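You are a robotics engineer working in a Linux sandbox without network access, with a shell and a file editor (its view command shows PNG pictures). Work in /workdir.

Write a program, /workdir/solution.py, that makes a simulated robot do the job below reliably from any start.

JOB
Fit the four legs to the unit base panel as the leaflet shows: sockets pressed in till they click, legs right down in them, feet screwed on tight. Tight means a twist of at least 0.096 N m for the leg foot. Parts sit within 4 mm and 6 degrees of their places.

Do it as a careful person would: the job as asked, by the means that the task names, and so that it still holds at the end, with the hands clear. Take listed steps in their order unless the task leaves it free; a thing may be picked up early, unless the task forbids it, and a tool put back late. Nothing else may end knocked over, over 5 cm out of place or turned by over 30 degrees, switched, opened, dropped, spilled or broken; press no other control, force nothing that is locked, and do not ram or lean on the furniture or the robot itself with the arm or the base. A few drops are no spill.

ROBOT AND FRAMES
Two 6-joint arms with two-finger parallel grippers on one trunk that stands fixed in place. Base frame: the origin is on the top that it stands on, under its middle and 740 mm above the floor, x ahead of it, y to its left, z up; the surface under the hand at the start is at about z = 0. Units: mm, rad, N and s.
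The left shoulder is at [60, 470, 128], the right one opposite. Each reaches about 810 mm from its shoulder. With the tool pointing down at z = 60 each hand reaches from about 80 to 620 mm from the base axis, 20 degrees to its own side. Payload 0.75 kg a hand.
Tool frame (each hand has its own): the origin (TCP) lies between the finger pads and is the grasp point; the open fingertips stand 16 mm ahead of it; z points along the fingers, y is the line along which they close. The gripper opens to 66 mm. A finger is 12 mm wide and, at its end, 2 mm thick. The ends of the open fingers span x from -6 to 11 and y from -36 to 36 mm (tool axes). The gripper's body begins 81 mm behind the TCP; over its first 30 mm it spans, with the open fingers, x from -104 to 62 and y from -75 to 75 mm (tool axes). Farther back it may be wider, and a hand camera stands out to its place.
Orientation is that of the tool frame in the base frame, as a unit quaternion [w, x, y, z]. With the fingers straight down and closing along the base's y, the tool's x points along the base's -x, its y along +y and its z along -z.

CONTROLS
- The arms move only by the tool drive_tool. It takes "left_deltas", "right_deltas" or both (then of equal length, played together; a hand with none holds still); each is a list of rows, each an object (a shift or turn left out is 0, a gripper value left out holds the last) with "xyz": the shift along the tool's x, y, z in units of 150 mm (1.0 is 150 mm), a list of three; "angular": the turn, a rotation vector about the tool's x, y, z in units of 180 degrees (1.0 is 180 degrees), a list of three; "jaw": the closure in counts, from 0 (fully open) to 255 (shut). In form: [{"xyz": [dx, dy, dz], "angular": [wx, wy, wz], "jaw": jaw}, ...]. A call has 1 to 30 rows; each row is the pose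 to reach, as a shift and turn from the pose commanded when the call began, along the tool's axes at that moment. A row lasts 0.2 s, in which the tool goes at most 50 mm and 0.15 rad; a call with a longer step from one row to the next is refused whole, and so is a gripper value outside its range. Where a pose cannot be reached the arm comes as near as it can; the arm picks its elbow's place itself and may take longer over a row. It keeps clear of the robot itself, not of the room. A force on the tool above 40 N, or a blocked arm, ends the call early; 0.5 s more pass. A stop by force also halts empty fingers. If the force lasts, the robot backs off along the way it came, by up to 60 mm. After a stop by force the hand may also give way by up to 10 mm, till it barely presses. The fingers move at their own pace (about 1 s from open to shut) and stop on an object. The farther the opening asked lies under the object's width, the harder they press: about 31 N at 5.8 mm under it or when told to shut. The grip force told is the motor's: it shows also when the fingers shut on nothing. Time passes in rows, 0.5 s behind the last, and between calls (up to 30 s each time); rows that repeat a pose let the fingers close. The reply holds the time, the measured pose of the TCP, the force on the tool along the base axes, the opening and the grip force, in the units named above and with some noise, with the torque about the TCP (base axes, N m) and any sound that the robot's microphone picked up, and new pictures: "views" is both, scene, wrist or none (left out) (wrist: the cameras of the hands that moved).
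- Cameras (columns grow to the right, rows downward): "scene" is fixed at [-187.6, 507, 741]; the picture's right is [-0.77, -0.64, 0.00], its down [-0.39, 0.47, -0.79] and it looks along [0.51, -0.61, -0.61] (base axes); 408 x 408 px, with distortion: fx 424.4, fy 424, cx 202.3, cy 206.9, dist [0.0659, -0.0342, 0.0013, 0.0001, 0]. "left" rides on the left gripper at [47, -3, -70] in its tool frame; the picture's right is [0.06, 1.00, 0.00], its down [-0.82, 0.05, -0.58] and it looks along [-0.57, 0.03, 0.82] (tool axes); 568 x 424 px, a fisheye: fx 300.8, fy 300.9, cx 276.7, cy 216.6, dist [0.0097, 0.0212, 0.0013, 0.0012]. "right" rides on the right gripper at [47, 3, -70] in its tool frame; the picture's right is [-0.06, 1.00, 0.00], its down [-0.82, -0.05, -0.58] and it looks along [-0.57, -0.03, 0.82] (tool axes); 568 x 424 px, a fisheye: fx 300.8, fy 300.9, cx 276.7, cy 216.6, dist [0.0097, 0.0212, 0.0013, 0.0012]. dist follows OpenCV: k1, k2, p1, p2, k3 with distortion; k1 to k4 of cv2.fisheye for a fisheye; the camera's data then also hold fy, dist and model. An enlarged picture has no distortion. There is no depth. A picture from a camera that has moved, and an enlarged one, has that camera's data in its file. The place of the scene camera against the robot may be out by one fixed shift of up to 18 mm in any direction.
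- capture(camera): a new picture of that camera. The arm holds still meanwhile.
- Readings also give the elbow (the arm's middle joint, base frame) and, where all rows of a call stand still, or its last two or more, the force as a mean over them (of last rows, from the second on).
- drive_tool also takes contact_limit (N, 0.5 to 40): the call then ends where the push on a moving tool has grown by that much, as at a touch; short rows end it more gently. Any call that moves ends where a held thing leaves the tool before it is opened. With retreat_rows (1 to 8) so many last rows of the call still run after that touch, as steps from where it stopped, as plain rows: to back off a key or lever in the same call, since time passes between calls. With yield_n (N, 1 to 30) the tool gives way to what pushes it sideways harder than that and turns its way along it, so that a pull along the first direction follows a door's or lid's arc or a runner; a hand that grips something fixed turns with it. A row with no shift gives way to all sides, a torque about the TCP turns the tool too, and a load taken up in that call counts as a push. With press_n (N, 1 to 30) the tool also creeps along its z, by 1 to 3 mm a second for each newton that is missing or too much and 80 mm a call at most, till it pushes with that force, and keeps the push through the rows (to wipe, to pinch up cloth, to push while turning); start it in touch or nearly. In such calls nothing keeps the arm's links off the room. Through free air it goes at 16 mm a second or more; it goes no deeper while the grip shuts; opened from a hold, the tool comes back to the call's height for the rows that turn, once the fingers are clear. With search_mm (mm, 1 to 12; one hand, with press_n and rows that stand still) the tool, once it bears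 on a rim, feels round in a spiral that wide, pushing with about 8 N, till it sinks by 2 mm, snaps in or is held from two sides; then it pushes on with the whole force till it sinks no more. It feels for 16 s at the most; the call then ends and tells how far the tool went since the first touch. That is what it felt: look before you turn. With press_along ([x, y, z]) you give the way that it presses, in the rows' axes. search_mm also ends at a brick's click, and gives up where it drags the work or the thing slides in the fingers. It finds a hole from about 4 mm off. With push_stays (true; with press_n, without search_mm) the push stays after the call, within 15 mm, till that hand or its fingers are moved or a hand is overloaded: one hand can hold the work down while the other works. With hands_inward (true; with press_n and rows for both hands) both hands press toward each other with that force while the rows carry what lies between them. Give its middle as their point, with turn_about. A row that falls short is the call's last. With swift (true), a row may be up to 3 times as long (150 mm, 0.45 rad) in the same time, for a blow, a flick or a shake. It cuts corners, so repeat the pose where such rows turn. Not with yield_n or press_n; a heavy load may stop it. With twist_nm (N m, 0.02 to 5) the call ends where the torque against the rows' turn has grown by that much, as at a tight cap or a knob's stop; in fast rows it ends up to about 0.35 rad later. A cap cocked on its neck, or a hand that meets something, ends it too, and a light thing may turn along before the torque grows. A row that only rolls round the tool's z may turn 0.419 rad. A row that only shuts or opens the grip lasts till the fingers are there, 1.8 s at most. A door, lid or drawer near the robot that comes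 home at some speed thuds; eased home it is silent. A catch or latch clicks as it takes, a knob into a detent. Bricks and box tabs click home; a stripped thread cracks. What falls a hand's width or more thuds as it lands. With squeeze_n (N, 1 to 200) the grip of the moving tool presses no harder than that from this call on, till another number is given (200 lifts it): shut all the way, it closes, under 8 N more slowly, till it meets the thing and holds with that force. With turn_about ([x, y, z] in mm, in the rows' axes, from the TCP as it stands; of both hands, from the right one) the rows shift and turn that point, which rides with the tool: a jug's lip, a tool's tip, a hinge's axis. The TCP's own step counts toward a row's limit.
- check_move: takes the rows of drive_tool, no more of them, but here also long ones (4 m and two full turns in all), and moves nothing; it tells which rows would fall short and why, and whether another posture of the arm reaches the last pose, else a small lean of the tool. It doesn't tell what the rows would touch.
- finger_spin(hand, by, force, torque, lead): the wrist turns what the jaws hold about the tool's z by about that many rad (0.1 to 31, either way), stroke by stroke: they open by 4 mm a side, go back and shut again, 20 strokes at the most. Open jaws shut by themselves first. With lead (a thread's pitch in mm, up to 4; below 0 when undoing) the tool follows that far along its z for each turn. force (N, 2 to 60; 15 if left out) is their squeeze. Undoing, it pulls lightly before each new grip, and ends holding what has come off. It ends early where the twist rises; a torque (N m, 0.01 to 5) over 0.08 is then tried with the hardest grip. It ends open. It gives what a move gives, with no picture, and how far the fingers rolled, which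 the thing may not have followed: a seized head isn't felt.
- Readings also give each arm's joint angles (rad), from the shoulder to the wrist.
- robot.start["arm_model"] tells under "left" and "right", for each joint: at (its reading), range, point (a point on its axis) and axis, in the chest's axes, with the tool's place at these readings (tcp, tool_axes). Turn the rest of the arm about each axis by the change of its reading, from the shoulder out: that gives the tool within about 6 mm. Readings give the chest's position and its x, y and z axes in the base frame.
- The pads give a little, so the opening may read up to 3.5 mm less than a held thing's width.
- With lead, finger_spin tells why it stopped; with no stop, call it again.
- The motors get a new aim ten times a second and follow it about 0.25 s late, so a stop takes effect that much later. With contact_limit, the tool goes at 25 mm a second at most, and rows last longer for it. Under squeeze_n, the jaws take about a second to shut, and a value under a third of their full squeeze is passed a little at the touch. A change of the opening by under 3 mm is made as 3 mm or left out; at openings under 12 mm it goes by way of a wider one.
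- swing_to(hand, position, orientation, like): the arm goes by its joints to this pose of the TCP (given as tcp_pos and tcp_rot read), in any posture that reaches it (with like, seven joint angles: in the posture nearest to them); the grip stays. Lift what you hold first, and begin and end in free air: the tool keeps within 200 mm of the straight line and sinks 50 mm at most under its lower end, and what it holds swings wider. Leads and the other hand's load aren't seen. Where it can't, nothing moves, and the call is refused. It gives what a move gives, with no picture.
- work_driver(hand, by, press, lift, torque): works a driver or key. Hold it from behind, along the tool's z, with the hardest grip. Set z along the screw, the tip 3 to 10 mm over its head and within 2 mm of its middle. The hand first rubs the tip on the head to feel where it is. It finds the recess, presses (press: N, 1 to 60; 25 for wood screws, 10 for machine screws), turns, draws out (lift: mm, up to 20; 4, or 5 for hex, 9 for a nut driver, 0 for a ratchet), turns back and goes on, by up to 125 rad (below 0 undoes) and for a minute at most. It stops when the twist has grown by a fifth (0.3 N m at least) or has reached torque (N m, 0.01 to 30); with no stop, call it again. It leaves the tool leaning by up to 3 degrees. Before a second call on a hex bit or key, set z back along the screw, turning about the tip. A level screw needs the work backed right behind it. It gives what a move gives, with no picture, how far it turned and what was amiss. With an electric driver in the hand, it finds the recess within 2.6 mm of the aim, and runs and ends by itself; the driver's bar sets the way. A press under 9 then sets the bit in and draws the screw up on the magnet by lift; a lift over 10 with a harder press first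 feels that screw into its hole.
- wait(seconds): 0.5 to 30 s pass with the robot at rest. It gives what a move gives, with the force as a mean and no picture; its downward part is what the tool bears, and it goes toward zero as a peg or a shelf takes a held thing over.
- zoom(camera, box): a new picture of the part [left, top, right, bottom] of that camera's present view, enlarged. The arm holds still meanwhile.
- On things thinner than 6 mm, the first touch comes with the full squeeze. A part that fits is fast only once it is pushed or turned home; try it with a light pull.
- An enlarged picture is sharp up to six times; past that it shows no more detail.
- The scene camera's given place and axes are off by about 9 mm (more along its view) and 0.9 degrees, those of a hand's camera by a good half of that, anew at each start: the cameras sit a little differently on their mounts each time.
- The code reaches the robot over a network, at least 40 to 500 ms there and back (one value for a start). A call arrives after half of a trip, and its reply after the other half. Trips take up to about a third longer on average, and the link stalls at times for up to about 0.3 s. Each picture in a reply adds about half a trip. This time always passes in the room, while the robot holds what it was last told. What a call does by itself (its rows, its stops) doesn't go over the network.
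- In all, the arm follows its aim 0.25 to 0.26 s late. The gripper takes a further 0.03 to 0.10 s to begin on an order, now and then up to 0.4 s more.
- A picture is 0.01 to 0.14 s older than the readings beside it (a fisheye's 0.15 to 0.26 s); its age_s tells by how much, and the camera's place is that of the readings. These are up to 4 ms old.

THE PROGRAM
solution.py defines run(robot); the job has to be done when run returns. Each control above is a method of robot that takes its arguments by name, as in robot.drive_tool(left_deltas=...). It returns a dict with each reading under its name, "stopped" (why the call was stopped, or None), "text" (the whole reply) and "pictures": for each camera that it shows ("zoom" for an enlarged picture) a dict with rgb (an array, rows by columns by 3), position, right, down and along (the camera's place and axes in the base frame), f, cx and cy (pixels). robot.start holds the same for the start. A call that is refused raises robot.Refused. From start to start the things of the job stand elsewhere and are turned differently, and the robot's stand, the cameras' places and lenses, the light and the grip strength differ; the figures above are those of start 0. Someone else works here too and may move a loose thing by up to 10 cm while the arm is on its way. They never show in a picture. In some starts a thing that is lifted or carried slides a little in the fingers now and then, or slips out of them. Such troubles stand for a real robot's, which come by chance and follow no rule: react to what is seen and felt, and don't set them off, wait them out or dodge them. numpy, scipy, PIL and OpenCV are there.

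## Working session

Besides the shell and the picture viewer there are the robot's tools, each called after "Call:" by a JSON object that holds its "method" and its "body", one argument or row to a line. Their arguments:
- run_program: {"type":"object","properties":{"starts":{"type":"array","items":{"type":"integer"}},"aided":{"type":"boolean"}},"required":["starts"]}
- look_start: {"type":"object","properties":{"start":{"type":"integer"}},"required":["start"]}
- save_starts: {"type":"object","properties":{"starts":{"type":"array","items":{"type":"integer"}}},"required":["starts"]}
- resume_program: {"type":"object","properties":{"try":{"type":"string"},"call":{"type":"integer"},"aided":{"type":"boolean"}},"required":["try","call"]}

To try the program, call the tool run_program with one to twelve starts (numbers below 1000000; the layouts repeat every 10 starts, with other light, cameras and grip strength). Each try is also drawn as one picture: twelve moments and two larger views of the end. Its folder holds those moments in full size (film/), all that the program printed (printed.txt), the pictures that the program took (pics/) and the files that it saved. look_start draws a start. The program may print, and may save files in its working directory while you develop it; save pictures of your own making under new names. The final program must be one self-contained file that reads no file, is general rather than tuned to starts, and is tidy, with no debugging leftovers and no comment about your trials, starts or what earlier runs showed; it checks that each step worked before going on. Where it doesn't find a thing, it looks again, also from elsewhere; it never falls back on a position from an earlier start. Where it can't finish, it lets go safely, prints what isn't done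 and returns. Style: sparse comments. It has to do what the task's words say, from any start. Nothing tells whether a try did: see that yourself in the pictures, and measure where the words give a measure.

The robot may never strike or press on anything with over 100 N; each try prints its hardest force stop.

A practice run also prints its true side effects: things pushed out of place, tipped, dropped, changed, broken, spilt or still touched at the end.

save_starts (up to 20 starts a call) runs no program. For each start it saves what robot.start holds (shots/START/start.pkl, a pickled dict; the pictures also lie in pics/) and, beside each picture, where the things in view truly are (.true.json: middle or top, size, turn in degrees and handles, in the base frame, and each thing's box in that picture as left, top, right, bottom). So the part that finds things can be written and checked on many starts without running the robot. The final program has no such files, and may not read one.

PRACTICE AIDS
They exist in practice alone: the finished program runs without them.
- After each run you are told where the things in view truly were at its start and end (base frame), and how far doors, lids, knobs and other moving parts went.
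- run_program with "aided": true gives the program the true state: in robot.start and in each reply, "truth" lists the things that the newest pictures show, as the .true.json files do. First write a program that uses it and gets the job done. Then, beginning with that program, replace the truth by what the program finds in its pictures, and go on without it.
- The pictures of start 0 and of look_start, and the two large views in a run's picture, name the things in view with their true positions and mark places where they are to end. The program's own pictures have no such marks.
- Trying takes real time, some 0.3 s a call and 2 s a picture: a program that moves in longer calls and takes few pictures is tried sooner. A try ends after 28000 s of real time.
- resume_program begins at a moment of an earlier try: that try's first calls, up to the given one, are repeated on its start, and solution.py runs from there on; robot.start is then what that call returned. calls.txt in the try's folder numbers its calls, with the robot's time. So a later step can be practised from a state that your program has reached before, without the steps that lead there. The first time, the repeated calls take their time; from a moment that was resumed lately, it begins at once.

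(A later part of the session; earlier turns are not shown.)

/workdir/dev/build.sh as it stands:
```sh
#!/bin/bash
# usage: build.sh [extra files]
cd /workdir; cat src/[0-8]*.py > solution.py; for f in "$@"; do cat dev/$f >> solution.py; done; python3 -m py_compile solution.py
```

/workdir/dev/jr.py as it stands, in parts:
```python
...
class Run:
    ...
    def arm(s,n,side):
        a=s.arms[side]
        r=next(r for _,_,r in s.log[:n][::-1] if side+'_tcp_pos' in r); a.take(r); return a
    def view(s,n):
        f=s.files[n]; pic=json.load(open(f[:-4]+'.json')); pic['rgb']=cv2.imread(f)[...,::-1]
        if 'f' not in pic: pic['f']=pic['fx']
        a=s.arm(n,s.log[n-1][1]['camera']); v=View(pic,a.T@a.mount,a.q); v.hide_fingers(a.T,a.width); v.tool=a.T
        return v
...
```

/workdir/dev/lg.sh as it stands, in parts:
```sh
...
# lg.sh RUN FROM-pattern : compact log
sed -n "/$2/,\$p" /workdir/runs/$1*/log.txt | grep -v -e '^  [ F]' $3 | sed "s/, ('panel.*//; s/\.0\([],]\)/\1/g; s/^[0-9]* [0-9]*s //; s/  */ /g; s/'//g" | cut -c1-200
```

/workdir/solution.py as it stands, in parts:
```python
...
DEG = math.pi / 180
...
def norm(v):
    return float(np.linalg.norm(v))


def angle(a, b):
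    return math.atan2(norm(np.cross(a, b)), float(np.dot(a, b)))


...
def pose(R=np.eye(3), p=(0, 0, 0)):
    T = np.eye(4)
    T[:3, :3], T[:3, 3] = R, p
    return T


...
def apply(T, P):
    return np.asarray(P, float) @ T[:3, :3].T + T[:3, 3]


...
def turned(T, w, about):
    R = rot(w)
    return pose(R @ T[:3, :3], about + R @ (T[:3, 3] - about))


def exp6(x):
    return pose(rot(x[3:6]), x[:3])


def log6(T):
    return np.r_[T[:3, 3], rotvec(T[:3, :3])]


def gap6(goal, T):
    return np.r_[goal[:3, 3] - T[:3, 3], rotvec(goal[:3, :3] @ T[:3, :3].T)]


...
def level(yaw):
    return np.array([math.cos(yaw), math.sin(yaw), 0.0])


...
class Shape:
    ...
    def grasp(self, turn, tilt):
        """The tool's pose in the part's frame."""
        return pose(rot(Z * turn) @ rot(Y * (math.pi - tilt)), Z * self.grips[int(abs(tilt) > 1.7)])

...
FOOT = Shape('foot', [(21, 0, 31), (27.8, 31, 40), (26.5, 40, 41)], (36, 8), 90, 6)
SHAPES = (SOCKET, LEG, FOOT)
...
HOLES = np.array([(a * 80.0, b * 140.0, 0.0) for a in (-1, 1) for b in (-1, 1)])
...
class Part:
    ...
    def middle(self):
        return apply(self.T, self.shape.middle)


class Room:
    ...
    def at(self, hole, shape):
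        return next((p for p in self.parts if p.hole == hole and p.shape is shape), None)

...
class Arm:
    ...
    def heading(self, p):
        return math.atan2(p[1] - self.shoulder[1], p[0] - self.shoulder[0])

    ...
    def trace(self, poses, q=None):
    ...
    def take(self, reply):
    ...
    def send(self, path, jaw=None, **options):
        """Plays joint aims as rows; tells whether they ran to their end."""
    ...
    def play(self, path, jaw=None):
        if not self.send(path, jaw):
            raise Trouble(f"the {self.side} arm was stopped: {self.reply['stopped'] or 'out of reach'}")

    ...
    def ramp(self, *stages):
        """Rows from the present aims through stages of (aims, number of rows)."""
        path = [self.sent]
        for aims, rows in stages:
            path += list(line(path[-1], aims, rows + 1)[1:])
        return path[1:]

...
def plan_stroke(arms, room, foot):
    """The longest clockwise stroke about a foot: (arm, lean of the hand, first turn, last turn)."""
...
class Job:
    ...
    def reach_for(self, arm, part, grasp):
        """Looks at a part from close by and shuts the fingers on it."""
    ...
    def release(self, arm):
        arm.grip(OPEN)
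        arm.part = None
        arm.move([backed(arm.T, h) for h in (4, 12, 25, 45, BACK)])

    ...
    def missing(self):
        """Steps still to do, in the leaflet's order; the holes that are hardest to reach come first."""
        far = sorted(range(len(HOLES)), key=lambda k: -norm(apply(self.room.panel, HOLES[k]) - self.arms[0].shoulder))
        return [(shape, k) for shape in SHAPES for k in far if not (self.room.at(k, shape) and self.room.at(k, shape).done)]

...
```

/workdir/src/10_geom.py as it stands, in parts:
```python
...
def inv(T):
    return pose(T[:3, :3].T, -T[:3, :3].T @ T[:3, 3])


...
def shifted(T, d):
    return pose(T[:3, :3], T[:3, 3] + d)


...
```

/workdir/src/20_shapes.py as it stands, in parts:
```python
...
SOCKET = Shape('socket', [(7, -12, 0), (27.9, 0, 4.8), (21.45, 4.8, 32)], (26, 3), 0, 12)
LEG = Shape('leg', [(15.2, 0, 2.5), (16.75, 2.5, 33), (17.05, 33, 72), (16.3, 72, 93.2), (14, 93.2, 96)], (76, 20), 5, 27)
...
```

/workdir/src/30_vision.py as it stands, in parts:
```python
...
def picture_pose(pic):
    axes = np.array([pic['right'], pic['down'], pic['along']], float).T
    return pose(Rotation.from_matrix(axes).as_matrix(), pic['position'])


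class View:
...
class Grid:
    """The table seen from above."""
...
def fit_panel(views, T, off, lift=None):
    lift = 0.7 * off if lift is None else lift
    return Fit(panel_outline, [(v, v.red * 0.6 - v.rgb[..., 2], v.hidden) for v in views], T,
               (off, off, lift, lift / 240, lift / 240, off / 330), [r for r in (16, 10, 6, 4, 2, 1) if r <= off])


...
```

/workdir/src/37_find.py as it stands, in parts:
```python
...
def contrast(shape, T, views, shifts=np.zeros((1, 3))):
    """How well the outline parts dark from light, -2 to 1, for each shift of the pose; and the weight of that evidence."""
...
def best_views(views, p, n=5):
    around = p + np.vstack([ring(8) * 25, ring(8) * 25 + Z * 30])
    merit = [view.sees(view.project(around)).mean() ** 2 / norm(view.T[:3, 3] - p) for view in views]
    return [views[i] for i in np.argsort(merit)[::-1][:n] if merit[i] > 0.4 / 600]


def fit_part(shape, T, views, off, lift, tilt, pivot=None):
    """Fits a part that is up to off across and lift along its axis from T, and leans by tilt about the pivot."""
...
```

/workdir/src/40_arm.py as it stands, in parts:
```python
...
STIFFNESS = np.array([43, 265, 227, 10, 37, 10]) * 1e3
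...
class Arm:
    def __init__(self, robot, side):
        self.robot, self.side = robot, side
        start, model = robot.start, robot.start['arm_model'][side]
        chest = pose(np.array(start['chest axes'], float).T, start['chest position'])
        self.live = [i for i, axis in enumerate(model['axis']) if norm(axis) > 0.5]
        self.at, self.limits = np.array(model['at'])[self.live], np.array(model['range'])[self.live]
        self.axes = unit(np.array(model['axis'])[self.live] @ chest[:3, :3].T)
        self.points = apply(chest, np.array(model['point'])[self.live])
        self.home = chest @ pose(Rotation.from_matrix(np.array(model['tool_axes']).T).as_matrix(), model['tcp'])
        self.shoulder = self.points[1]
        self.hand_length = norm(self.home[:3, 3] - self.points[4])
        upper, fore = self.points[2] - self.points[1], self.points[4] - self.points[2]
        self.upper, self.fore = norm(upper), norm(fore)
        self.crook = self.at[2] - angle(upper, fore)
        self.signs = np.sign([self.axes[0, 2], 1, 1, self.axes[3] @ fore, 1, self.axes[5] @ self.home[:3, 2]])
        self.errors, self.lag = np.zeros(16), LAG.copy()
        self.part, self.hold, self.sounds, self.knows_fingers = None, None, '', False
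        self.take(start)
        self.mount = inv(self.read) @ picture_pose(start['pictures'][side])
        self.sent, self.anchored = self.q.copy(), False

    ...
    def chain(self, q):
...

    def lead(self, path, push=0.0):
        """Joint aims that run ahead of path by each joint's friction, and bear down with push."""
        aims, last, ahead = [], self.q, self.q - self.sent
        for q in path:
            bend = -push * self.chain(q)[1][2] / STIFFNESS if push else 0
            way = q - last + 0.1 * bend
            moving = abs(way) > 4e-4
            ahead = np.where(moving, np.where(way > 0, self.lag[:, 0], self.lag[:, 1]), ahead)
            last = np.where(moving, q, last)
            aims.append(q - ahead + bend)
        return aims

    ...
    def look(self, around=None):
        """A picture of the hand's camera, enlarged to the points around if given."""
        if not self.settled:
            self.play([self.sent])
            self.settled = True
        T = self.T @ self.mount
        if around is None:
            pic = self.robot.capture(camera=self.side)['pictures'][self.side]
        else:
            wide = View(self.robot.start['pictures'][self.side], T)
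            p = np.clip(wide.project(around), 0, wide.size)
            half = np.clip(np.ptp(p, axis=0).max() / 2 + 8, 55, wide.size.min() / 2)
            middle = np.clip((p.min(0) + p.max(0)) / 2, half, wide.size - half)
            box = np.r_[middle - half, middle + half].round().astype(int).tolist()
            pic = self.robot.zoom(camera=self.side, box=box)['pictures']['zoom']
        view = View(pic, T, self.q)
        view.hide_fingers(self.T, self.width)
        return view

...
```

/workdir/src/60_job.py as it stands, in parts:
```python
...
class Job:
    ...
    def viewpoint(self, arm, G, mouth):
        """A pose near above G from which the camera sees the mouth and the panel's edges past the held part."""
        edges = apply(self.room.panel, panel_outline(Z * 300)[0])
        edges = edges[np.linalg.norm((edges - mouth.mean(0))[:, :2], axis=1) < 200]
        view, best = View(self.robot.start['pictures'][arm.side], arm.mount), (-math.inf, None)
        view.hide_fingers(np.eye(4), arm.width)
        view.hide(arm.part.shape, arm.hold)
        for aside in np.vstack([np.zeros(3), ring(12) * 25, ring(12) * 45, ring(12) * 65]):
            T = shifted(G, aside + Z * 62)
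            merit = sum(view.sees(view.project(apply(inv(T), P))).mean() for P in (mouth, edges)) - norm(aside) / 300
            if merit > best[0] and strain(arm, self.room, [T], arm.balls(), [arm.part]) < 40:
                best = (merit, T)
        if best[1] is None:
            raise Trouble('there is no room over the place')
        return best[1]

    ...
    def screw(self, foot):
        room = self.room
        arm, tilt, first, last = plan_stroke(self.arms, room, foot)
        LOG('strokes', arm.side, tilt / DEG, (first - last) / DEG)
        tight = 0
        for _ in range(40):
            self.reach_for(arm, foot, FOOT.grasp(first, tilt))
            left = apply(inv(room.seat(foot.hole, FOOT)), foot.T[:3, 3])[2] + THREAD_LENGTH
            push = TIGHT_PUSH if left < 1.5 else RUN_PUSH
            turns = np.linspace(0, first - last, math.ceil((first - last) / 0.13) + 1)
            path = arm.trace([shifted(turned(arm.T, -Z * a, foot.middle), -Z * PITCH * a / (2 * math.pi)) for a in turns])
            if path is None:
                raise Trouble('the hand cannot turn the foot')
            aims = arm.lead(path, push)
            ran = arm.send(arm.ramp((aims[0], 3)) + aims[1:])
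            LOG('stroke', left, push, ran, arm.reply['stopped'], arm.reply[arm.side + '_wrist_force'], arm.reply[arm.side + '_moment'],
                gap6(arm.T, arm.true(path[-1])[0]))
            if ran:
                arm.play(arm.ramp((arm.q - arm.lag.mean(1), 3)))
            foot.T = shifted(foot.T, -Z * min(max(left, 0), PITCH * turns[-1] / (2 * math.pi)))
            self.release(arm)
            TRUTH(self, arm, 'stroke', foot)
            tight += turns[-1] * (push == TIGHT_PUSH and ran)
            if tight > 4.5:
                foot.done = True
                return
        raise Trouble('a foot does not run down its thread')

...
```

```bash
cd /workdir; ls -t v | head -40; cat dev/exp7.py dev/exph.py; cat runs/010_start0/printed.txt | cut -c1-220 | head -60
```

```text
z.png
b.txt
a.txt
sights.pkl
j.png
mc.png
mb.png
ma.png
def travel(a,room,q):
    a.anchor()
    balls=hand_balls(a.width); best=None
    for up in (0,.1,.2,.35,.5):
        u=np.array([0,-up,0,0,0,0]); path=a.between([a.q,a.q+u,q+u,q] if up else [a.q,q])
        c=room.clearance([a.true(x)[0] for x in [a.q]+path],balls)
        if c.min()>=min(30,c[0],c[-1])-3: break
    if not a.follow(path): print('stopped',notes(a.reply))
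def run(robot):
    robot=Rec(robot); room=Room(); out={}
    try:
        arms=[Arm(robot,s) for s in ('right','left')]
        def home(a): travel(a,room,a.joints(a.aim(a.shoulder*[1,1,0]+[260,0,270])))
        for a in arms: home(a)
        for a in arms:
            S=a.shoulder*[1,1,0]; sg=-np.sign(S[1]); shots=[]
            print(a.side,a.rough(a.T)-a.q,a.crook,a.signs)
            def shoot():
                a.send([a.sent]); v=a.look(); shots.append((a.q,v)); return v
            for k,(h,r,z,tilt,roll) in enumerate([(-22,240,280,-.38,0),(-25,440,225,-.2,0),(0,440,225,-.2,.5),(22,240,280,-.38,0),(25,440,225,-.2,-.6),(62,440,225,-.2,0),(68,240,280,-.38,0)]):
                T=a.aim(S+level(sg*h*DEG)*r+Z*z,tilt,roll*sg); q=a.joints(T)
                if q is None: print('no reach',k); continue
                travel(a,room,q)
                if k==0:
                    a.send([a.sent]); print('fingers',a.find_fingers())
                shoot()
            if room.panel is None:
                room.panel,score=search_panel([v for q,v in shots]); print('panel',score,log6(room.panel))
            rng=np.random.default_rng(1); c=room.panel[:3,3]; n=0
            while n<5:
                p=c*[1,1,0]+[rng.uniform(-220,110),-sg*rng.uniform(-80,330),rng.uniform(190,260)]
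                T=a.aim(p,rng.uniform(-.35,.6),(-1.2,-.6,0,.6,1.2)[n]); cam=T@a.mount
                q=a.joints(T)
                if q is not None and angle(c-cam[:3,3],cam[:3,2]-.2*cam[:3,1])<.45:
                    travel(a,room,q); shoot(); n+=1
            out[a.side]=(a.mount,[q for q,v in shots])
            home(a)
    finally:
        robot.save(out)
import pickle
LOG=[]
class H:
    def __init__(s,robot,h):
        s.robot=robot; s.h=h; s.r=robot.start; s.cmd=read_pose(s.r,h)
    def rows(s,Ts,jaw=None,tag='',**kw):
        rows=[]
        for T in Ts:
            D=inv(s.cmd)@T
            row={'xyz':list(D[:3,3]/150),'angular':list(rotvec(D[:3,:3])/np.pi)}
            if jaw is not None: row['jaw']=jaw
            rows.append(row)
        s.r=s.robot.drive_tool(**{s.h+'_deltas':rows},**kw)
        s.cmd=Ts[-1].copy()
        M=read_pose(s.r,s.h)
        print(tag,'t',s.r['t'],'err',np.round(M[:3,3]-s.cmd[:3,3],1),np.round(np.degrees(rotvec(M[:3,:3]@s.cmd[:3,:3].T)),1),'pos',np.round(M[:3,3],1),'F',s.r[s.h+'_wrist_force'],s.r['stopped'] or '')
        LOG.append(dict(tag=tag,h=s.h,cmd=s.cmd.copy(),r=s.r))
        return s.r
    def path(s,T,step=30,astep=.1):
        d=T[:3,3]-s.cmd[:3,3]; w=rotvec(s.cmd[:3,:3].T@T[:3,:3])
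        n=int(max(1,np.ceil(np.linalg.norm(d)/step),np.ceil(np.linalg.norm(w)/astep)))
        return [pose(s.cmd[:3,:3]@rot(w*k/n),s.cmd[:3,3]+d*k/n) for k in range(1,n+1)]
    def go(s,T,**kw):
        return s.rows(s.path(T)+[T],**kw)
open      219.8 tcp [319.7 -14.1 147.8] cmd- [ 0.1 -0.1  3.2] F [-3.5, -6.5, 0.1] M [0.28, -0.13, 0.0] w 65.5 0.0  
shut      226.6 tcp [319.5 -14.7 146.9] cmd- [0.3 1.  8.7] F [-1.1, -1.9, 2.7] M [-0.23, 0.09, 0.0] w 51.9 30.9  
load      227.5 tcp [319.3 -14.5 146.5] cmd- [-0.8 -1.3 -7.6] F [1.1, -2.2, 11.3] M [0.14, -0.02, 0.05] w 51.9 31.1  
turn      230.4 tcp [318.  -13.4 145.9] cmd- [ 0.6 -2.3 -7. ] F [-4.2, -5.5, 7.8] M [0.36, -0.12, 0.09] w 51.9 31.2  
turn      233.1 tcp [315.8 -11.7 145.3] cmd- [ 2.9 -4.  -6.4] F [-6.6, -8.3, 5.7] M [0.71, 0.04, 0.1] w 51.9 31.0  
turn      235.9 tcp [320.2 -11.7 143.7] cmd- [-1.4 -4.2 -4.7] F [-0.9, -3.5, 4.8] M [1.03, -0.48, 0.08] w 51.7 30.8  
6 q6 1.79446657770842 [(' leg', [322.0, -14.0, 71.0], -47.0, 0), ('foot', [322.0, -14.0, 131.0], 118.0, 0), ('cket', [322.0, -14.0, 28.0], -106.0, 0), ('anel', [402.0, -154.0, 9.0], -90.0, 0)]
shut      246.3 tcp [320.3 -11.5 143. ] cmd- [-0.1  0.5  8.5] F [-0.1, -0.5, 3.3] M [-0.22, 0.12, 0.01] w 51.3 31.3  
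load      247.2 tcp [320.2 -11.6 142.6] cmd- [ -1.7  -2.  -13.4] F [8.6, 13.5, 23.7] M [-0.27, 0.14, 0.06] w 51.3 31.3  
turn      250.0 tcp [320.  -12.  141.9] cmd- [ -1.4  -1.4 -12.7] F [4.2, 6.2, 17.9] M [-0.1, 0.16, 0.03] w 51.3 31.3  
turn      252.8 tcp [320.1 -12.5 141.2] cmd- [ -1.3  -0.9 -12. ] F [-6.0, -11.9, 9.0] M [0.36, -0.18, 0.04] w 51.3 30.5  
turn      255.7 tcp [320.3 -12.2 140.4] cmd- [ -1.5  -1.4 -11.2] F [2.7, 2.4, 16.7] M [0.1, 0.09, 0.06] w 51.3 30.5  
10 q6 1.7970314445039237 [(' leg', [322.0, -14.0, 71.0], -52.0, 0), ('foot', [322.0, -14.0, 129.0], -88.0, 0), ('cket', [322.0, -14.0, 28.0], -106.0, 0), ('anel', [402.0, -154.0, 9.0], -90.0, 0)]
shut      266.4 tcp [319.9 -12.4 139.1] cmd- [0.5 0.9 9.1] F [-3.5, -4.7, -0.3] M [0.04, -0.07, 0.06] w 50.8 30.8  
load      267.3 tcp [319.5 -12.4 138.5] cmd- [ -2.2  -3.1 -18.8] F [10.4, 16.6, 25.9] M [-0.17, -0.07, -0.02] w 50.8 31.1  
turn      270.0 tcp [319.8 -12.5 137.8] cmd- [ -2.4  -2.9 -18.1] F [8.5, 13.7, 26.2] M [-0.2, 0.26, 0.06] w 50.7 30.2  
turn      272.8 tcp [318.4 -11.8 137.3] cmd- [ -0.9  -3.6 -17.6] F [9.7, 17.0, 26.4] M [-0.14, 0.31, 0.06] w 50.7 31.5  
turn      275.5 tcp [320.5 -13.  135.8] cmd- [ -2.9  -2.6 -16.1] F [-2.6, -7.7, 13.5] M [0.68, -0.25, 0.04] w 50.7 30.7  
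14 q6 1.7911038793175107 [(' leg', [322.0, -15.0, 71.0], -57.0, 0), ('foot', [322.0, -15.0, 127.0], 66.0, 0), ('cket', [322.0, -14.0, 28.0], -106.0, 0), ('anel', [402.0, -154.0, 9.0], -90.0, 0)]
shut      286.1 tcp [320.5 -13.1 133.6] cmd- [ 0.1  0.9 10. ] F [-6.0, -9.9, 0.4] M [0.23, -0.2, 0.0] w 49.8 31.1  
load      287.1 tcp [319.8 -12.9 132.7] cmd- [ -2.1  -3.5 -18.5] F [4.1, 7.1, 22.2] M [0.08, -0.28, -0.01] w 49.8 31.1  
turn      289.9 tcp [319.7 -12.9 131.9] cmd- [ -1.9  -3.4 -17.7] F [2.6, 1.2, 17.7] M [0.41, -0.09, 0.04] w 49.8 31.1  
turn      292.7 tcp [317.8 -12.7 131.3] cmd- [  0.2  -3.6 -17.1] F [2.8, 7.1, 21.2] M [-0.14, 0.25, 0.07] w 49.8 31.3  
turn      295.4 tcp [319.5 -12.6 129.6] cmd- [ -1.5  -3.9 -15.4] F [6.6, 12.2, 22.4] M [0.02, 0.16, 0.06] w 49.5 30.5  
14 q6 1.791555322157279 [(' leg', [322.0, -15.0, 71.0], -61.0, 0), ('foot', [322.0, -15.0, 125.0], -140.0, 0), ('cket', [322.0, -14.0, 28.0], -106.0, 0), ('anel', [402.0, -154.0, 9.0], -90.0, 0)]
shut      306.1 tcp [319.2 -12.4 128.3] cmd- [0.4 0.7 9.1] F [-0.8, -2.3, 1.0] M [-0.02, -0.02, -0.01] w 49.5 30.8  
load      307.0 tcp [318.9 -12.8 127.9] cmd- [ -2.6  -3.1 -19. ] F [2.2, 4.8, 22.4] M [0.28, -0.11, 0.01] w 49.5 31.4  
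turn      309.7 tcp [319.  -12.8 126.9] cmd- [ -2.6  -3.  -18. ] F [5.0, 8.8, 22.0] M [-0.09, 0.12, 0.04] w 49.1 30.0  
turn      312.4 tcp [317.4 -12.1 126.4] cmd- [ -0.8  -3.7 -17.5] F [2.1, 3.9, 20.0] M [-0.13, 0.31, 0.03] w 49.1 30.8  
turn      315.3 tcp [319.  -12.2 124.4] cmd- [ -2.4  -3.8 -15.5] F [0.7, -2.1, 14.1] M [0.62, -0.27, 0.03] w 49.0 29.8  
14 q6 1.7875307559992664 [(' leg', [322.0, -15.0, 71.0], -65.0, 0), ('foot', [322.0, -15.0, 122.0], 14.0, 0), ('cket', [322.0, -14.0, 28.0], -106.0, 0), ('anel', [402.0, -155.0, 9.0], -90.0, 0)]
shut      326.2 tcp [319.3 -11.8 122.7] cmd- [-0.1  0.5  9.5] F [-0.8, -1.3, 2.5] M [-0.07, 0.01, 0.02] w 48.6 30.4  
load      327.1 tcp [318.6 -12.6 120.6] cmd- [ -3.2  -4.1 -23. ] F [8.0, 15.6, 30.7] M [-0.39, 0.16, -0.01] w 48.6 30.6  
turn      329.9 tcp [318.1 -12.8 118.2] cmd- [ -2.6  -3.8 -20.6] F [6.0, 10.4, 26.1] M [-0.41, 0.08, 0.16] w 47.8 27.9  
turn      334.3 tcp [316.6 -12.2 117.1] cmd- [ -1.   -4.4 -19.5] F [-1.0, -3.1, 18.0] M [0.17, 0.05, 0.16] w 47.4 26.7  
turn      338.0 tcp [318.  -13.1 115.4] cmd- [ -2.3  -3.7 -17.8] F [-6.7, -13.2, 13.0] M [0.48, -0.17, 0.18] w 47.1 26.3  
18 q6 1.7863114407047298 [(' leg', [322.0, -15.0, 71.0], 166.0, 0), ('foot', [322.0, -15.0, 122.0], 171.0, 0), ('cket', [322.0, -15.0, 28.0], -119.0, 0), ('anel', [402.0, -155.0, 9.0], -90.0, 0)]
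shut      348.6 tcp [317.5 -13.4 113.1] cmd- [ 0.8  1.4 10.1] F [-1.4, -3.5, -0.9] M [0.12, -0.13, 0.02] w 45.9 31.1  
load      349.8 tcp [316.7 -13.9 111.6] cmd- [ -3.4  -4.9 -23.3] F [11.6, 19.7, 29.3] M [-0.28, -0.01, 0.01] w 45.7 30.8  
turn      352.1 tcp [316.1 -12.5 111.1] cmd- [-0. -0.  0.] F [0.8, 1.4, 3.0] M [-0.26, 0.15, -0.04] w 45.4 29.6 stopped in row 4 (right hand): the torque grew by the amount asked; the commanded pose is now the measured o
18 q6 -1.4182476269444717 [(' leg', [322.0, -14.0, 71.0], 144.0, 0), ('foot', [322.0, -14.0, 122.0], 149.0, 0), ('cket', [322.0, -15.0, 28.0], -122.0, 0), ('anel', [402.0, -155.0, 9.0], -90.0, 0)]
```

```bash
cd /workdir; python3 - <<'E'
import re
p='src/40_arm.py'; s=open(p).read()
s=s.replace("""        self.mount = inv(self.read) @ picture_pose(start['pictures'][side])
""","""        self.wide = start['pictures'][side]
        self.mount = inv(self.read) @ picture_pose(self.wide)
""")
s=s.replace("wide = View(self.robot.start['pictures'][self.side], T)","wide = View(self.wide, T)")
s=s.replace("""    def lead(self, path, push=0.0):
        \"\"\"Joint aims that run ahead of path by each joint's friction, and bear down with push.\"\"\"
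        aims, last, ahead = [], self.q, self.q - self.sent
        for q in path:
            bend = -push * self.chain(q)[1][2] / STIFFNESS if push else 0
""","""    def lead(self, path, load=np.zeros(6)):
        \"\"\"Joint aims that run ahead of path by each joint's friction, and exert the load (force and moment).\"\"\"
        aims, last, ahead = [], self.q, self.q - self.sent
        for q in path:
            bend = load @ self.chain(q)[1] / STIFFNESS
""")
open(p,'w').write(s)
p='src/60_job.py'; s=open(p).read()
s=s.replace("View(self.robot.start['pictures'][arm.side], arm.mount)","View(arm.wide, arm.mount)")
s=s.replace("aims = arm.lead(path, push)","aims = arm.lead(path, np.r_[-Z * push, 0, 0, 0])")
open(p,'w').write(s)
E
grep -n -e '^[0-9]* [0-9]*s panel \[' runs/016_start0/log.txt | head -3; grep -n ' panel ' runs/016_start0/log.txt | grep -v truth | cut -c1-120 | sed -n '1,20p'; sed -n '810,819p' runs/016_start0/calls.txt | cut -c1-160; cat dev/lib.py
```

```text
5:102 126s panel [ 398.8 -151.    18.5   -0.    -0.    -0.4] leaflet [ 604. -140.    0.    0.    0.    2.]
1:102 126s panel 1319 0.95 [-0.   0.2  0.5 -0.  -0.  -0. ]
5:102 126s panel [ 398.8 -151.    18.5   -0.    -0.    -0.4] leaflet [ 604. -140.    0.    0.    0.    2.]
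14:120 164s panel 55 0.89 [-0.7 -0.8 -0.2  0.1 -0.   0.1]
32:156 205s panel 191 0.95 [-1.   2.  -0.3 -0.   0.   0.3]
62:223 295s panel 48 0.89 [-0.6  1.3  0.1 -0.   0.  -0.1]
89:288 381s panel 164 0.97 [ 0.2 -0.7 -0.4  0.1 -0.1 -0. ]
106:323 422s panel 46 1.00 [-0.4  0.7  0.  -0.   0.  -0. ]
126:362 471s panel 78 1.00 [-0.1 -0.7 -0.4  0.   0.  -0.2]
148:403 520s panel 48 1.00 [ 0.7  0.5  0.  -0.  -0.   0.2]
159:422 540s panel 52 1.00 [ 0.2 -0.4 -0.  -0.  -0.   0.2]
181:463 588s panel 174 1.00 [ 0.4 -0.1 -0.3  0.1 -0.1 -0. ]
195:545 691s panel 944 0.96 [-0.3  0.5  1.3 -0.2  0.3 -0.1]
214:582 748s #### trouble the panel is not where it was
231:615 786s #### trouble the panel is not where it was
248:648 824s panel 25 1.00 [-0.5  0.5 -0.   0.  -0.  -0.2]
453:1375 1753s panel 516 0.88 [-7.3 19.6 -1.3  0.1 -0.5  4.7]
455:1437 1841s panel 481 0.93 [-0.  -0.5  0.  -0.3  0.1  0. ]
457:1499 1937s panel 405 0.81 [-0.5 -0.2  1.1  0.  -0.  -0.1]
810 1076.3 s drive_tool
811 1077.3 s drive_tool
812 1078.9 s drive_tool
813 1083.9 s drive_tool
814 1085.3 s drive_tool
815 1086.5 s drive_tool
816 1088.2 s drive_tool
817 1088.5 s capture
818 1095.3 s drive_tool
819 1096.2 s drive_tool
import glob,pickle,json,sys,time
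for _f in sorted(glob.glob('/workdir/src/[0-8]*.py')): exec(compile(open(_f).read(),_f,'exec'))
DEBUG=False
np.set_printoptions(suppress=True,linewidth=220,precision=2)
def rp(r,h):
    w,x,y,z=r[h+'_tcp_rot']; return pose(Rotation.from_quat([x,y,z,w]).as_matrix(),r[h+'_tcp_pos'])
def gam(im,g=.7): return np.ascontiguousarray(np.clip((im[...,::-1]/255.)**g*255,0,255).astype(np.uint8))
def dots(im,p,col=(0,0,255),r=1):
    for a in p:
        if abs(a).max()<5000: cv2.circle(im,(int(round(a[0]*16)),int(round(a[1]*16))),int(r*16),col,-1,cv2.LINE_AA,4)
def sheet(ims,n,path='/workdir/v/z.png',f=1):
    h=max(i.shape[0] for i in ims);w=max(i.shape[1] for i in ims)
    ims=[np.pad(i,((0,h-i.shape[0]),(0,w-i.shape[1]),(0,0))) for i in ims]
    ims+=[ims[0]*0]*(-len(ims)%n)
    cv2.imwrite(path,cv2.resize(np.vstack([np.hstack(ims[i:i+n]) for i in range(0,len(ims),n)]),None,fx=f,fy=f,interpolation=cv2.INTER_AREA))
def plot(x,y,c=None,title='',w=260,h=220):
    im=np.full((h,w,3),255,np.uint8); x=np.asarray(x,float); y=np.asarray(y,float)
    x0,x1,y0,y1=x.min(),x.max()+1e-9,y.min(),y.max()+1e-9
    f=lambda a,b:(int(10+(a-x0)/(x1-x0)*(w-20)),int(h-10-(b-y0)/(y1-y0)*(h-40)))
    cv2.line(im,f(x0,0),f(x1,0),(200,200,200)); cv2.line(im,f(0,y0),f(0,y1),(200,200,200))
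    for i in range(len(x)):
        k=0 if c is None else float(np.clip(c[i],-1,1)); cv2.circle(im,f(x[i],y[i]),2,(int(max(-k,0)*255),int((1-abs(k))*170),int(max(k,0)*255)),-1)
    cv2.putText(im,'%s x %.3g..%.3g y %.3g..%.3g'%(title,x0,x1,y0,y1),(2,14),0,.38,(0,0,0),1); cv2.rectangle(im,(0,0),(w-1,h-1),(0,0,0))
    return im
```

```bash
cd /workdir; cat > dev/mk16.py <<'E'
exec(open('/workdir/dev/jr.py').read())
import base64,zlib
R=Run('016'); a=R.arm(811,'right'); mid=a.T[:3,3]-Z*36
panel=exp6(np.r_[397.5,-149,18.3,0,0,-.3*DEG])
parts=[]
for k in range(4):
    parts+=[('socket',panel@pose(p=HOLES[k]),k,True,True),('leg',panel@pose(p=HOLES[k]+Z*5),k,True,True)]
parts+=[('foot',pose(p=mid),3,False,False)]+[(n,T,None,False,False) for n,T,h,d in R.parts if n=='foot' and T[1,3]<-250 and T[2,3]<20]
print(mid,[(p[0],p[1][:3,3].round()) for p in parts[8:]])
arms=[]
for s in ('right','left'):
    a=R.arm(817,s); d=dict(a.__dict__); d.pop('reply'); w=json.load(open(R.d+'/pics/000_%s.json'%s)); w['f']=w.get('f',w.get('fx')); w['rgb']=None
    d['wide']=w; d['anchored']=False; d['part']=None; arms.append(d)
pickle.dump({817:dict(arms=arms,panel=panel,leaflet=R.leaflet,parts=parts,vacated=[])},open(R.d+'/states.pkl','wb'))
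E
python3 dev/mk16.py
cat > dev/dbg.py <<'E'

import pickle, time, traceback, base64, zlib
np.set_printoptions(suppress=True, linewidth=220, precision=1)
DEBUG=False; RESUME=None; MAIN=None
_log=open('log.txt','w'); _S={'n':0,'t':0}; _snaps={}
def _f(x):
    if isinstance(x,np.ndarray) and x.shape==(6,): return str(x*[1,1,1,57.3,57.3,57.3])
    if isinstance(x,(float,np.floating)): return '%.2f'%x
    return str(x)
def LOG(*a): _log.write('%d %.0fs '%(_S['n'],_S['t'])+' '.join(_f(x) for x in a)+'\n'); _log.flush()
def notes(r):
    return ' | '.join(l for l in r['text'].split('\n') if not l.startswith(('t:','left_','right_','chest','left joints','right joints','stops so far')))
class Rec:
    def __init__(self, robot):
        self._r = robot; self.start = robot.start; self.Refused = robot.Refused; self.log = []; self.truth = {}
    def __getattr__(self, name):
        def call(**kw):
            r = getattr(self._r, name)(**kw); _S['n']+=1; _S['t']=r.get('t',_S['t'])
            self.log.append((name, kw, {k:v for k,v in r.items() if k!='pictures'}))
            if r.get('stopped') or r.get('heard') or 'out of reach' in r['text']: LOG('   !',name,notes(r)[:130])
            return r
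        return call
def TRUTH(job,arm,tag,part=None):
    rb=job.robot
    if not rb.start.get('truth'): return
    p=(part or arm.part); c=p.middle if part else apply(arm.T@arm.hold,p.shape.middle)
    t=rb.capture(camera='scene')['truth']
    near=sorted([x for x in t if norm((np.array(x['centre'])-c)[:2])<30 or 'panel' in x['name']],key=lambda x:-x['centre'][2])
    y={x['name'].split()[-1]:x['yaw'] for x in near}
    LOG('   truth',tag,' '.join('%s %s y%d t%d;'%(x['name'].split()[-1],[int(v) for v in x['centre']],x['yaw'],x['tilt']) for x in near),
        'DIFF %d'%((y['foot']-y['leg'])%360) if 'foot' in y and 'leg' in y else '')
def CHECK(job):
    for a in job.arms: LOG(a.side,np.degrees(a.errors[:10]),a.errors[10:13],np.degrees(a.errors[13:]))
    LOG('panel',log6(job.room.panel),'leaflet',job.room.leaflet is not None and log6(job.room.leaflet))
    LOG([(p.shape.name,p.middle.round().astype(int).tolist(),round(angle(p.T[:3,2],Z)/DEG)) for p in job.room.parts])
def SNAP(job):
    arms=[{k:v for k,v in a.__dict__.items() if k not in('robot','reply','part')} for a in job.arms]
    for d in arms: d['wide']=dict(d['wide'],rgb=None); d['part']=None
    r=job.room
    _snaps[_S['n']]=pickle.loads(pickle.dumps(dict(arms=arms,panel=r.panel,leaflet=r.leaflet,vacated=r.vacated,
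        parts=[(p.shape.name,p.T,p.hole,p.done,p.clicked) for p in r.parts])))
def restore(robot):
    n,st=pickle.loads(zlib.decompress(base64.b64decode(RESUME))); _S['n']=n
    job=Job.__new__(Job); job.robot=robot; job.arms=[]; job.random=np.random.default_rng(1)
    for d in st['arms']:
        a=Arm.__new__(Arm); a.__dict__.update(d); a.robot=robot; a.wide['rgb']=np.full((424,568,3),100,np.uint8); job.arms.append(a)
    job.room=r=Room([a.shoulder for a in job.arms]); r.panel,r.leaflet,r.vacated,r.unknown=st['panel'],st['leaflet'],st['vacated'],False
    for name,T,hole,done,clicked in st['parts']:
        p=Part(next(s for s in SHAPES if s.name==name),T); p.hole,p.done,p.clicked=hole,done,clicked; r.parts.append(p)
    rep=robot.wait(seconds=0.5)
    for a in job.arms: a.take(rep)
    return job
def run(robot):
    robot=Rec(robot); job=restore(robot) if RESUME else Job(robot); n0=_S['n']-len(robot.log)
    try: (MAIN or Job.work)(job)
    except Exception: LOG(traceback.format_exc()); print(traceback.format_exc()[-300:])
    finally:
        print('calls',_S['n'],'t',_S['t'],'missing',job.room.panel is not None and len(job.missing()))
        SNAP(job); pickle.dump(robot.log,open('log.pkl','wb')); pickle.dump(_snaps,open('states.pkl','wb')); open('n0.txt','w').write(str(n0))
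E
cat > dev/resume.sh <<'E'
#!/bin/bash
# resume.sh RUN CALL [extra files]: debug build that starts from a saved state
cd /workdir; r=$1; n=$2; shift 2; dev/build.sh dbg.py "$@"
python3 - >> solution.py <<P
import pickle,glob,zlib,base64
s=pickle.load(open(glob.glob('/workdir/runs/$r*')[0]+'/states.pkl','rb'))
print('RESUME=%r'%base64.b64encode(zlib.compress(pickle.dumps(($n,s[$n])))))
P
E
chmod +x dev/resume.sh
cat > dev/t1.py <<'E'
def trial(job,foot,P,F,span=50,twist=None,tiltM=0,calls=3,arm=None,tilt=None):
    room=job.room
    a,t,first,last=plan_stroke(job.arms,room,foot); arm=arm or a; tilt=t if tilt is None else tilt; mid=(first+last)/2
    job.reach_for(arm,foot,FOOT.grasp(mid+span/2*DEG,tilt))
    side=np.cross(Z,level(arm.heading(foot.middle))); side*=np.sign(side@(room.panel[:3,3]-foot.middle))
    load=np.r_[side*F-Z*P,np.cross(Z,side)*tiltM]
    turns=np.linspace(0,span*DEG,calls*3+1); T0=arm.T
    path=arm.trace([turned(arm.T,-Z*a,foot.middle) for a in turns]); aims=arm.lead(path,load)
    def show(tag): LOG(tag,arm.reply[arm.side+'_wrist_force'],arm.reply[arm.side+'_moment'],gap6(arm.T,T0),arm.width)
    LOG('== trial',P,F,tiltM,twist,arm.side,tilt/DEG)
    ran=arm.send(arm.ramp((aims[0],4))); show('load')
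    for k in range(calls):
        if ran: ran=arm.send(aims[1+3*k:4+3*k],**({'twist_nm':twist} if twist else {})); show('turn')
    TRUTH(job,arm,'loaded',foot)
    if ran: arm.play(arm.ramp((arm.q-arm.lag.mean(1),3)))
    job.release(arm); TRUTH(job,arm,'after',foot)
def MAIN(job):
    foot=job.room.at(3,FOOT)
    for F in (0,2,3,4,5): trial(job,foot,10,F)
E
dev/resume.sh 016 817 t1.py; tail -c 200 solution.py
```

```text
[477.03 -11.43 104.08] [('foot', array([477., -11., 104.])), ('foot', array([ 490., -487.,    0.])), ('foot', array([ 148., -295.,    1.])), ('foot', array([ 412., -671.,   -0.]))]
O50mrDg06VNh7gyawE4RROONhI7JJV4nbSL25vnRba+imhnhits6cYd/1i24Ojht0Vi7FUbTN9dDOoG29pIysUIK+rONluSdLFPdQrG3pwO6OyAuLqMG/I37LYdfhv26VElpMct4dLiiyFS8K8wfX5N+T3FJVd0xHw9FQmHDJUmnjYJkoghUej4hyBL5TY/gc96+Zx'
```

Call:
{"method": "resume_program", "body": {
  "try": "016_start0",
  "call": 817,
  "aided": true
}}

```text
start 0: the program ran to its end; ended at 1206 s after 85 calls; force stops 0; side effects: none; picture: runs/017_start0/film.png
truly, at the start (base frame, mm): unit leg middle [376.0, -496.0, 48.0], turned 143.0 degrees; unit leg middle [270.0, -415.0, 48.0], turned -88.0 degrees; unit leg middle [475.0, -380.0, 48.0], turned -103.0 degrees; unit leg middle [568.0, -394.0, 48.0], turned -180.0 degrees; leg socket middle [439.0, 293.0, 22.0], turned 123.0 degrees; leg foot middle [417.0, -670.0, 21.0], turned -141.0 degrees; leg socket middle [501.0, 120.0, 22.0], turned 113.0 degrees; leg foot middle [149.0, -296.0, 21.0], turned -32.0 degrees; leg socket middle [274.0, 215.0, 22.0], turned -89.0 degrees; leg foot middle [493.0, -486.0, 21.0], turned -34.0 degrees; leg socket middle [338.0, 138.0, 28.0], turned -90.0 degrees; leg foot middle [689.0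, -534.0, 21.0], turned 80.0 degrees; unit base panel middle [400.0, -150.0, 9.0], turned -90.0 degrees
truly, at the end (base frame, mm): unit leg middle [320.0, -297.0, 71.0], turned 175.0 degrees; unit leg middle [479.0, -305.0, 71.0], turned -78.0 degrees; unit leg middle [334.0, -17.0, 71.0], turned -51.0 degrees; unit leg middle [494.0, -25.0, 71.0], turned 29.0 degrees; leg socket middle [319.0, -297.0, 28.0], turned 76.0 degrees; leg foot middle [417.0, -670.0, 21.0], turned -141.0 degrees; leg socket middle [494.0, -26.0, 28.0], turned 79.0 degrees; leg foot middle [149.0, -296.0, 21.0], turned -32.0 degrees; leg socket middle [479.0, -305.0, 28.0], turned 19.0 degrees; leg foot middle [493.0, -486.0, 21.0], turned -34.0 degrees; leg socket middle [334.0, -17.0, 28.0], turned -106.0 degrees; leg foot middle [494.0, -25.0, 122.0], turned -50.0 degrees; unit base panel middle [407.0, -161.0, 9.0], turned -93.0 degrees; leaflet middle [698.0, -135.0, 133.0], turned -89.0 degrees
se_up(arm, part)], off, lift, tilt, pivot))
    ~~~~~~~~~~~^^^^^^^^^^^^^^^^^^^^^^^^^^^^^^^^^^^^^^^^^^^^^^^^^^^^^^^^^^^^^^^^^^^^^^^^^^^^^^^^^^^^^^^^
  File "solution.py", line 1163, in accept
    raise Trouble(f'a {part.shape.name} is not where it was')
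<run_path>.Trouble: a foot is not where it was

calls 902 t 1205.1 missing 4
```

```bash
cd /workdir; grep -v -e '^  [ F]' runs/017_start0/log.txt | sed 's/  */ /g' | cut -c1-200
```

```text
822 1098s see foot 146 0.99 [-1.4 1.3 -1.4 -0.1 0. -0. ]
829 1106s at [-0.2 -0.4 0. -0.3 -0.1 -0.2]
830 1107s == trial 10 0 0 None right 50.00
831 1109s load [7.8, 7.7, 18.6] [0.35, -0.14, -0.21] [-2.2 -3.5 -1.4 -2.4 -1.4 1.4] 53.00
832 1110s turn [12.0, 9.0, 12.8] [-0.26, 0.16, 0.16] [ -2.4 -5.1 -1.1 -1.8 -0.7 -15. ] 53.00
833 1112s turn [-5.6, -10.4, 13.6] [0.16, -0.19, 0.21] [ -1.4 -5.9 -1. -1.1 0.9 -33.6] 53.00
834 1113s turn [-1.6, -10.7, 13.3] [0.08, -0.22, 0.36] [ -1.1 -6.4 -0.9 -0.5 2.3 -50.9] 53.00
835 1113s truth loaded foot [476, -14, 122] y85 t4; leg [477, -10, 72] y161 t4; socket [477, -8, 28] y101 t0; panel [398, -148, 9] y-90 t0; DIFF 284
839 1118s truth after foot [477, -7, 122] y91 t0; leg [477, -7, 71] y166 t0; socket [477, -8, 28] y101 t0; panel [398, -148, 9] y-90 t0; DIFF 285
842 1124s see foot 148 1.00 [-0.5 0.2 -0.3 -0.1 0.1 -0. ]
849 1132s at [-0.1 -0.1 0.4 -0. 0.1 -0.1]
850 1134s == trial 10 2 0 None right 50.00
851 1135s load [4.3, 14.3, 19.8] [0.54, 0.2, -0.27] [ 2.5 -6.1 -1.8 -2.2 -1.2 0.7] 52.70
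852 1137s turn [8.1, 13.3, 10.5] [0.02, 0.51, 0.21] [ 2. -7.9 -1.6 -1.5 -0.3 -16.5] 52.50
853 1138s turn [-8.7, -6.0, 13.1] [0.37, 0.01, 0.27] [ 2.6 -8. -1.3 -0.9 1.1 -34.7] 52.50
854 1140s turn [-6.4, -6.1, 13.3] [0.17, -0.07, 0.39] [ 3. -8.8 -1.3 -0.3 2.2 -51.7] 52.50
855 1140s truth loaded foot [479, -16, 122] y39 t6; leg [478, -11, 72] y119 t5; socket [477, -8, 28] y95 t0; panel [398, -148, 9] y-90 t0; DIFF 280
859 1144s truth after foot [477, -8, 122] y44 t0; leg [477, -8, 71] y124 t0; socket [477, -8, 28] y95 t0; panel [398, -148, 9] y-90 t0; DIFF 280
862 1151s see foot 145 0.99 [-0.1 -0.5 -0. 0. 0.1 -0. ]
869 1159s at [-0. -0.1 0.8 -0. -0.2 -0.1]
870 1160s == trial 10 3 0 None right 50.00
871 1162s load [2.4, 17.3, 21.5] [0.26, 0.42, -0.05] [ 2.1 -7.8 -2.4 -2.3 -1.5 0.7] 52.40
872 1164s turn [8.3, 16.3, 8.7] [0.08, 0.58, 0.32] [ 3.2 -10.4 -2. -1.9 -0.5 -16.4] 52.40
873 1165s turn [-9.6, -3.3, 11.1] [0.41, 0.04, 0.39] [ 5. -9.9 -2.2 -1.2 1.1 -34.5] 52.40
874 1167s turn [-6.4, 0.9, 12.9] [0.05, -0.1, 0.32] [ 5.8 -10.3 -2.4 -0.6 1.9 -52. ] 52.40
875 1167s truth loaded foot [483, -18, 122] y-7 t6; leg [481, -13, 72] y73 t6; socket [479, -9, 28] y88 t0; panel [399, -149, 9] y-90 t0; DIFF 280
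879 1171s truth after foot [479, -9, 122] y-3 t0; leg [479, -9, 71] y76 t0; socket [479, -10, 28] y88 t0; panel [399, -150, 9] y-90 t0; DIFF 281
882 1178s see foot 147 1.00 [ 1.4 -1.5 -0.1 0.1 0.1 -0. ]
889 1186s at [-0.1 0.4 -0.1 0. 0.5 -0. ]
890 1188s == trial 10 4 0 None right 50.00
891 1190s load [-8.8, 11.1, 16.4] [0.67, 0.42, -0.18] [ 4.7 -9.7 -2. -2.3 -1. -0.4] 52.50
892 1191s turn [10.4, 12.2, 10.0] [-0.1, 0.4, 0.24] [ 17. -24.5 -1.9 -2.2 -1.3 -17.7] 52.50
893 1192s turn [-9.5, -6.3, 11.6] [0.3, -0.05, 0.35] [ 18.4 -24.2 -1.9 -1.4 0.2 -36. ] 52.50
894 1194s turn [-7.0, -5.6, 11.7] [0.02, -0.15, 0.41] [ 19.3 -24.1 -1.9 -1.1 1.1 -53.3] 52.50
895 1194s truth loaded foot [497, -33, 122] y-56 t6; leg [495, -29, 72] y24 t6; socket [494, -26, 28] y79 t0; panel [407, -161, 9] y-93 t0; DIFF 280
899 1198s truth after foot [494, -25, 122] y-50 t0; leg [494, -25, 71] y29 t0; socket [494, -26, 28] y79 t0; panel [407, -161, 9] y-93 t0; DIFF 281
902 1205s see foot 20 0.14 [-2.7 -0.1 0.5 0. -0.1 0. ]
902 1205s Traceback (most recent call last):
<run_path>.Trouble: a foot is not where it was
```

```bash
cd /workdir; sed -n '8,24p' runs/016_start0/log.txt | sed "s/, ('panel.*//; s/\.0\([],]\)/\1/g; s/  */ /g; s/'//g" | cut -c1-170
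cat > dev/s1.py <<'E'
exec(open('/workdir/dev/jr.py').read())
R=Run('016')
def survey(a,b): return [R.view(n) for n in R.files if a<n<=b and R.log[n-1][0]=='capture' and R.log[n-1][1]['camera']!='scene']
sh=Grid((-6,7),(-6,7),2.0).points.reshape(-1,3)
for a,b,T in ((484,545,exp6(np.r_[398,-150,18.5,0,0,0])),(1437,1499,R.panel),(0,102,exp6(np.r_[398.8,-151,18.5,0,0,-.007]))):
    vs=survey(a,b); T=fit_panel(best_views(vs,T[:3,3],6),T,6,1.).T; print(len(vs),log6(T))
    for k in range(4):
        out=[]
        for S,z in ((SOCKET,0),(LEG,5),(FOOT,84),(FOOT,95)):
            P=T@pose(p=HOLES[k]+Z*z); v=best_views(vs,apply(P,S.middle)); c=contrast(S,P,v,sh)[0]
            f=fit_part(S,shifted(P,sh[c.argmax()]),v,5,6,.02)
            out.append('%s %.2f|%.2f %.2f %s'%(S.name,c.max(),contrast(S,f.T,v)[0][0],f.support,(f.T-P)[:3,3].round().astype(int)))
        print(k,'; '.join(out))
E
python3 dev/s1.py
```

```text
105 149s see socket 123 0.97 [ 0.2 -0.2 0. 0. -0.1 -0. ]
112 156s at [-1.7 -0.5 -0.4 -0.1 0.1 -0.1]
116 161s held 92 92 [-0. 0. 0. 0. 0.1 0. ]
116 161s see socket 92 0.96 [ 0.3 0.1 0.7 0. 0. -0. ]
119 164s held 91 91 [-0. 0. 0. 0.2 0. -0. ]
119 164s see socket 91 0.95 [-0. -1. 0.5 0.1 0. -0. ]
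120 164s panel 55 0.89 [-0.7 -0.8 -0.2 0.1 -0. 0.1]
127 172s over [0.8 0. 1.3 0.1 0.5 0.4]
128 172s truth over [(socket, [478, -10, 42], 102, 1)
129 174s sunk 0 9.20
130 175s sunk 0 2.60
131 176s sunk 0 1.40
132 178s sunk 3 0.99
133 181s ! drive_tool heard: snap
133 181s press 19 True snap None [ -2. 3.1 -16.6 0.9 0.5 0.2]
137 185s see socket 124 0.98 [-1.8 2.2 0.1 -0.1 -0. -0. ]
138 185s truth placed [(socket, [477, -8, 28], 103, 0)
20 [ 396.97 -148.72   18.35    0.      0.     -0.  ]
0 socket 0.77|0.78 0.81 [ 0 -1  0]; leg 0.42|0.43 0.52 [0 0 0]; foot -0.44|-0.49 0.13 [-5 -3  0]; foot -0.48|-0.47 0.18 [ 4 -8  0]
1 socket 0.71|0.72 0.79 [ 0 -1  1]; leg 0.52|0.51 0.58 [ 2 -1  0]; foot -0.52|-0.55 0.11 [-2  6  0]; foot -0.56|-0.57 0.14 [ 4 -4  0]
2 socket 0.78|0.77 0.82 [ 0 -1  0]; leg 0.46|0.47 0.54 [0 0 0]; foot -0.62|-0.62 0.16 [6 6 1]; foot -0.58|-0.58 0.13 [-6  4  0]
3 socket 0.78|0.78 0.79 [ 0 -1  0]; leg 0.48|0.47 0.49 [ 0 -1  0]; foot -0.38|-0.40 0.25 [-4 -6 -1]; foot -0.43|-0.46 0.25 [ 4 -5  0]
20 [ 388.64 -129.16   18.63   -0.     -0.      0.08]
0 socket 0.74|0.74 0.68 [1 1 1]; leg 0.32|0.33 0.56 [1 0 0]; foot -0.59|-0.59 0.13 [-1  7 -1]; foot -0.62|-0.63 0.16 [ 5  2 -1]
1 socket 0.69|0.69 0.74 [1 0 1]; leg 0.45|0.45 0.53 [ 2 -1  1]; foot -0.56|-0.60 0.06 [-5  3  2]; foot -0.59|-0.62 0.13 [-4 -5 -1]
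2 socket 0.67|0.65 0.62 [1 0 1]; leg 0.45|0.46 0.48 [1 0 0]; foot -0.62|-0.62 0.11 [ 2  6 -2]; foot -0.66|-0.64 0.10 [-3  3  1]
3 socket 0.76|0.76 0.78 [1 0 0]; leg 0.19|0.16 0.22 [ 2  2 -2]; foot 0.71|0.77 0.83 [ 1  0 -1]; foot -0.07|-0.03 0.24 [ 1  0 -2]
32 [ 398.75 -151.01   18.49   -0.     -0.     -0.01]
0 socket -0.98|-0.98 0.00 [-6 -6  0]; leg -0.86|-0.88 0.04 [ 6 -7 -2]; foot -0.83|-0.86 0.05 [ 1 -7  0]; foot -0.78|-0.79 0.07 [-2 -5  0]
1 socket -0.98|-0.98 0.00 [0 6 0]; leg -0.82|-0.81 0.05 [ 7 -6 -3]; foot -0.93|-0.94 0.02 [-7 -5  0]; foot -0.91|-0.93 0.02 [-2  1  0]
2 socket -0.98|-0.98 0.00 [-6 -6  0]; leg -0.78|-0.78 0.09 [ 8  4 -2]; foot -0.91|-0.92 0.06 [6 7 0]; foot -0.85|-0.86 0.07 [ 3 -1 -1]
3 socket -0.98|-0.98 0.00 [-6 -6  0]; leg -0.74|-0.75 0.12 [3 4 0]; foot -0.79|-0.81 0.17 [-2  6 -1]; foot -0.76|-0.76 0.13 [-2 -3  1]
```

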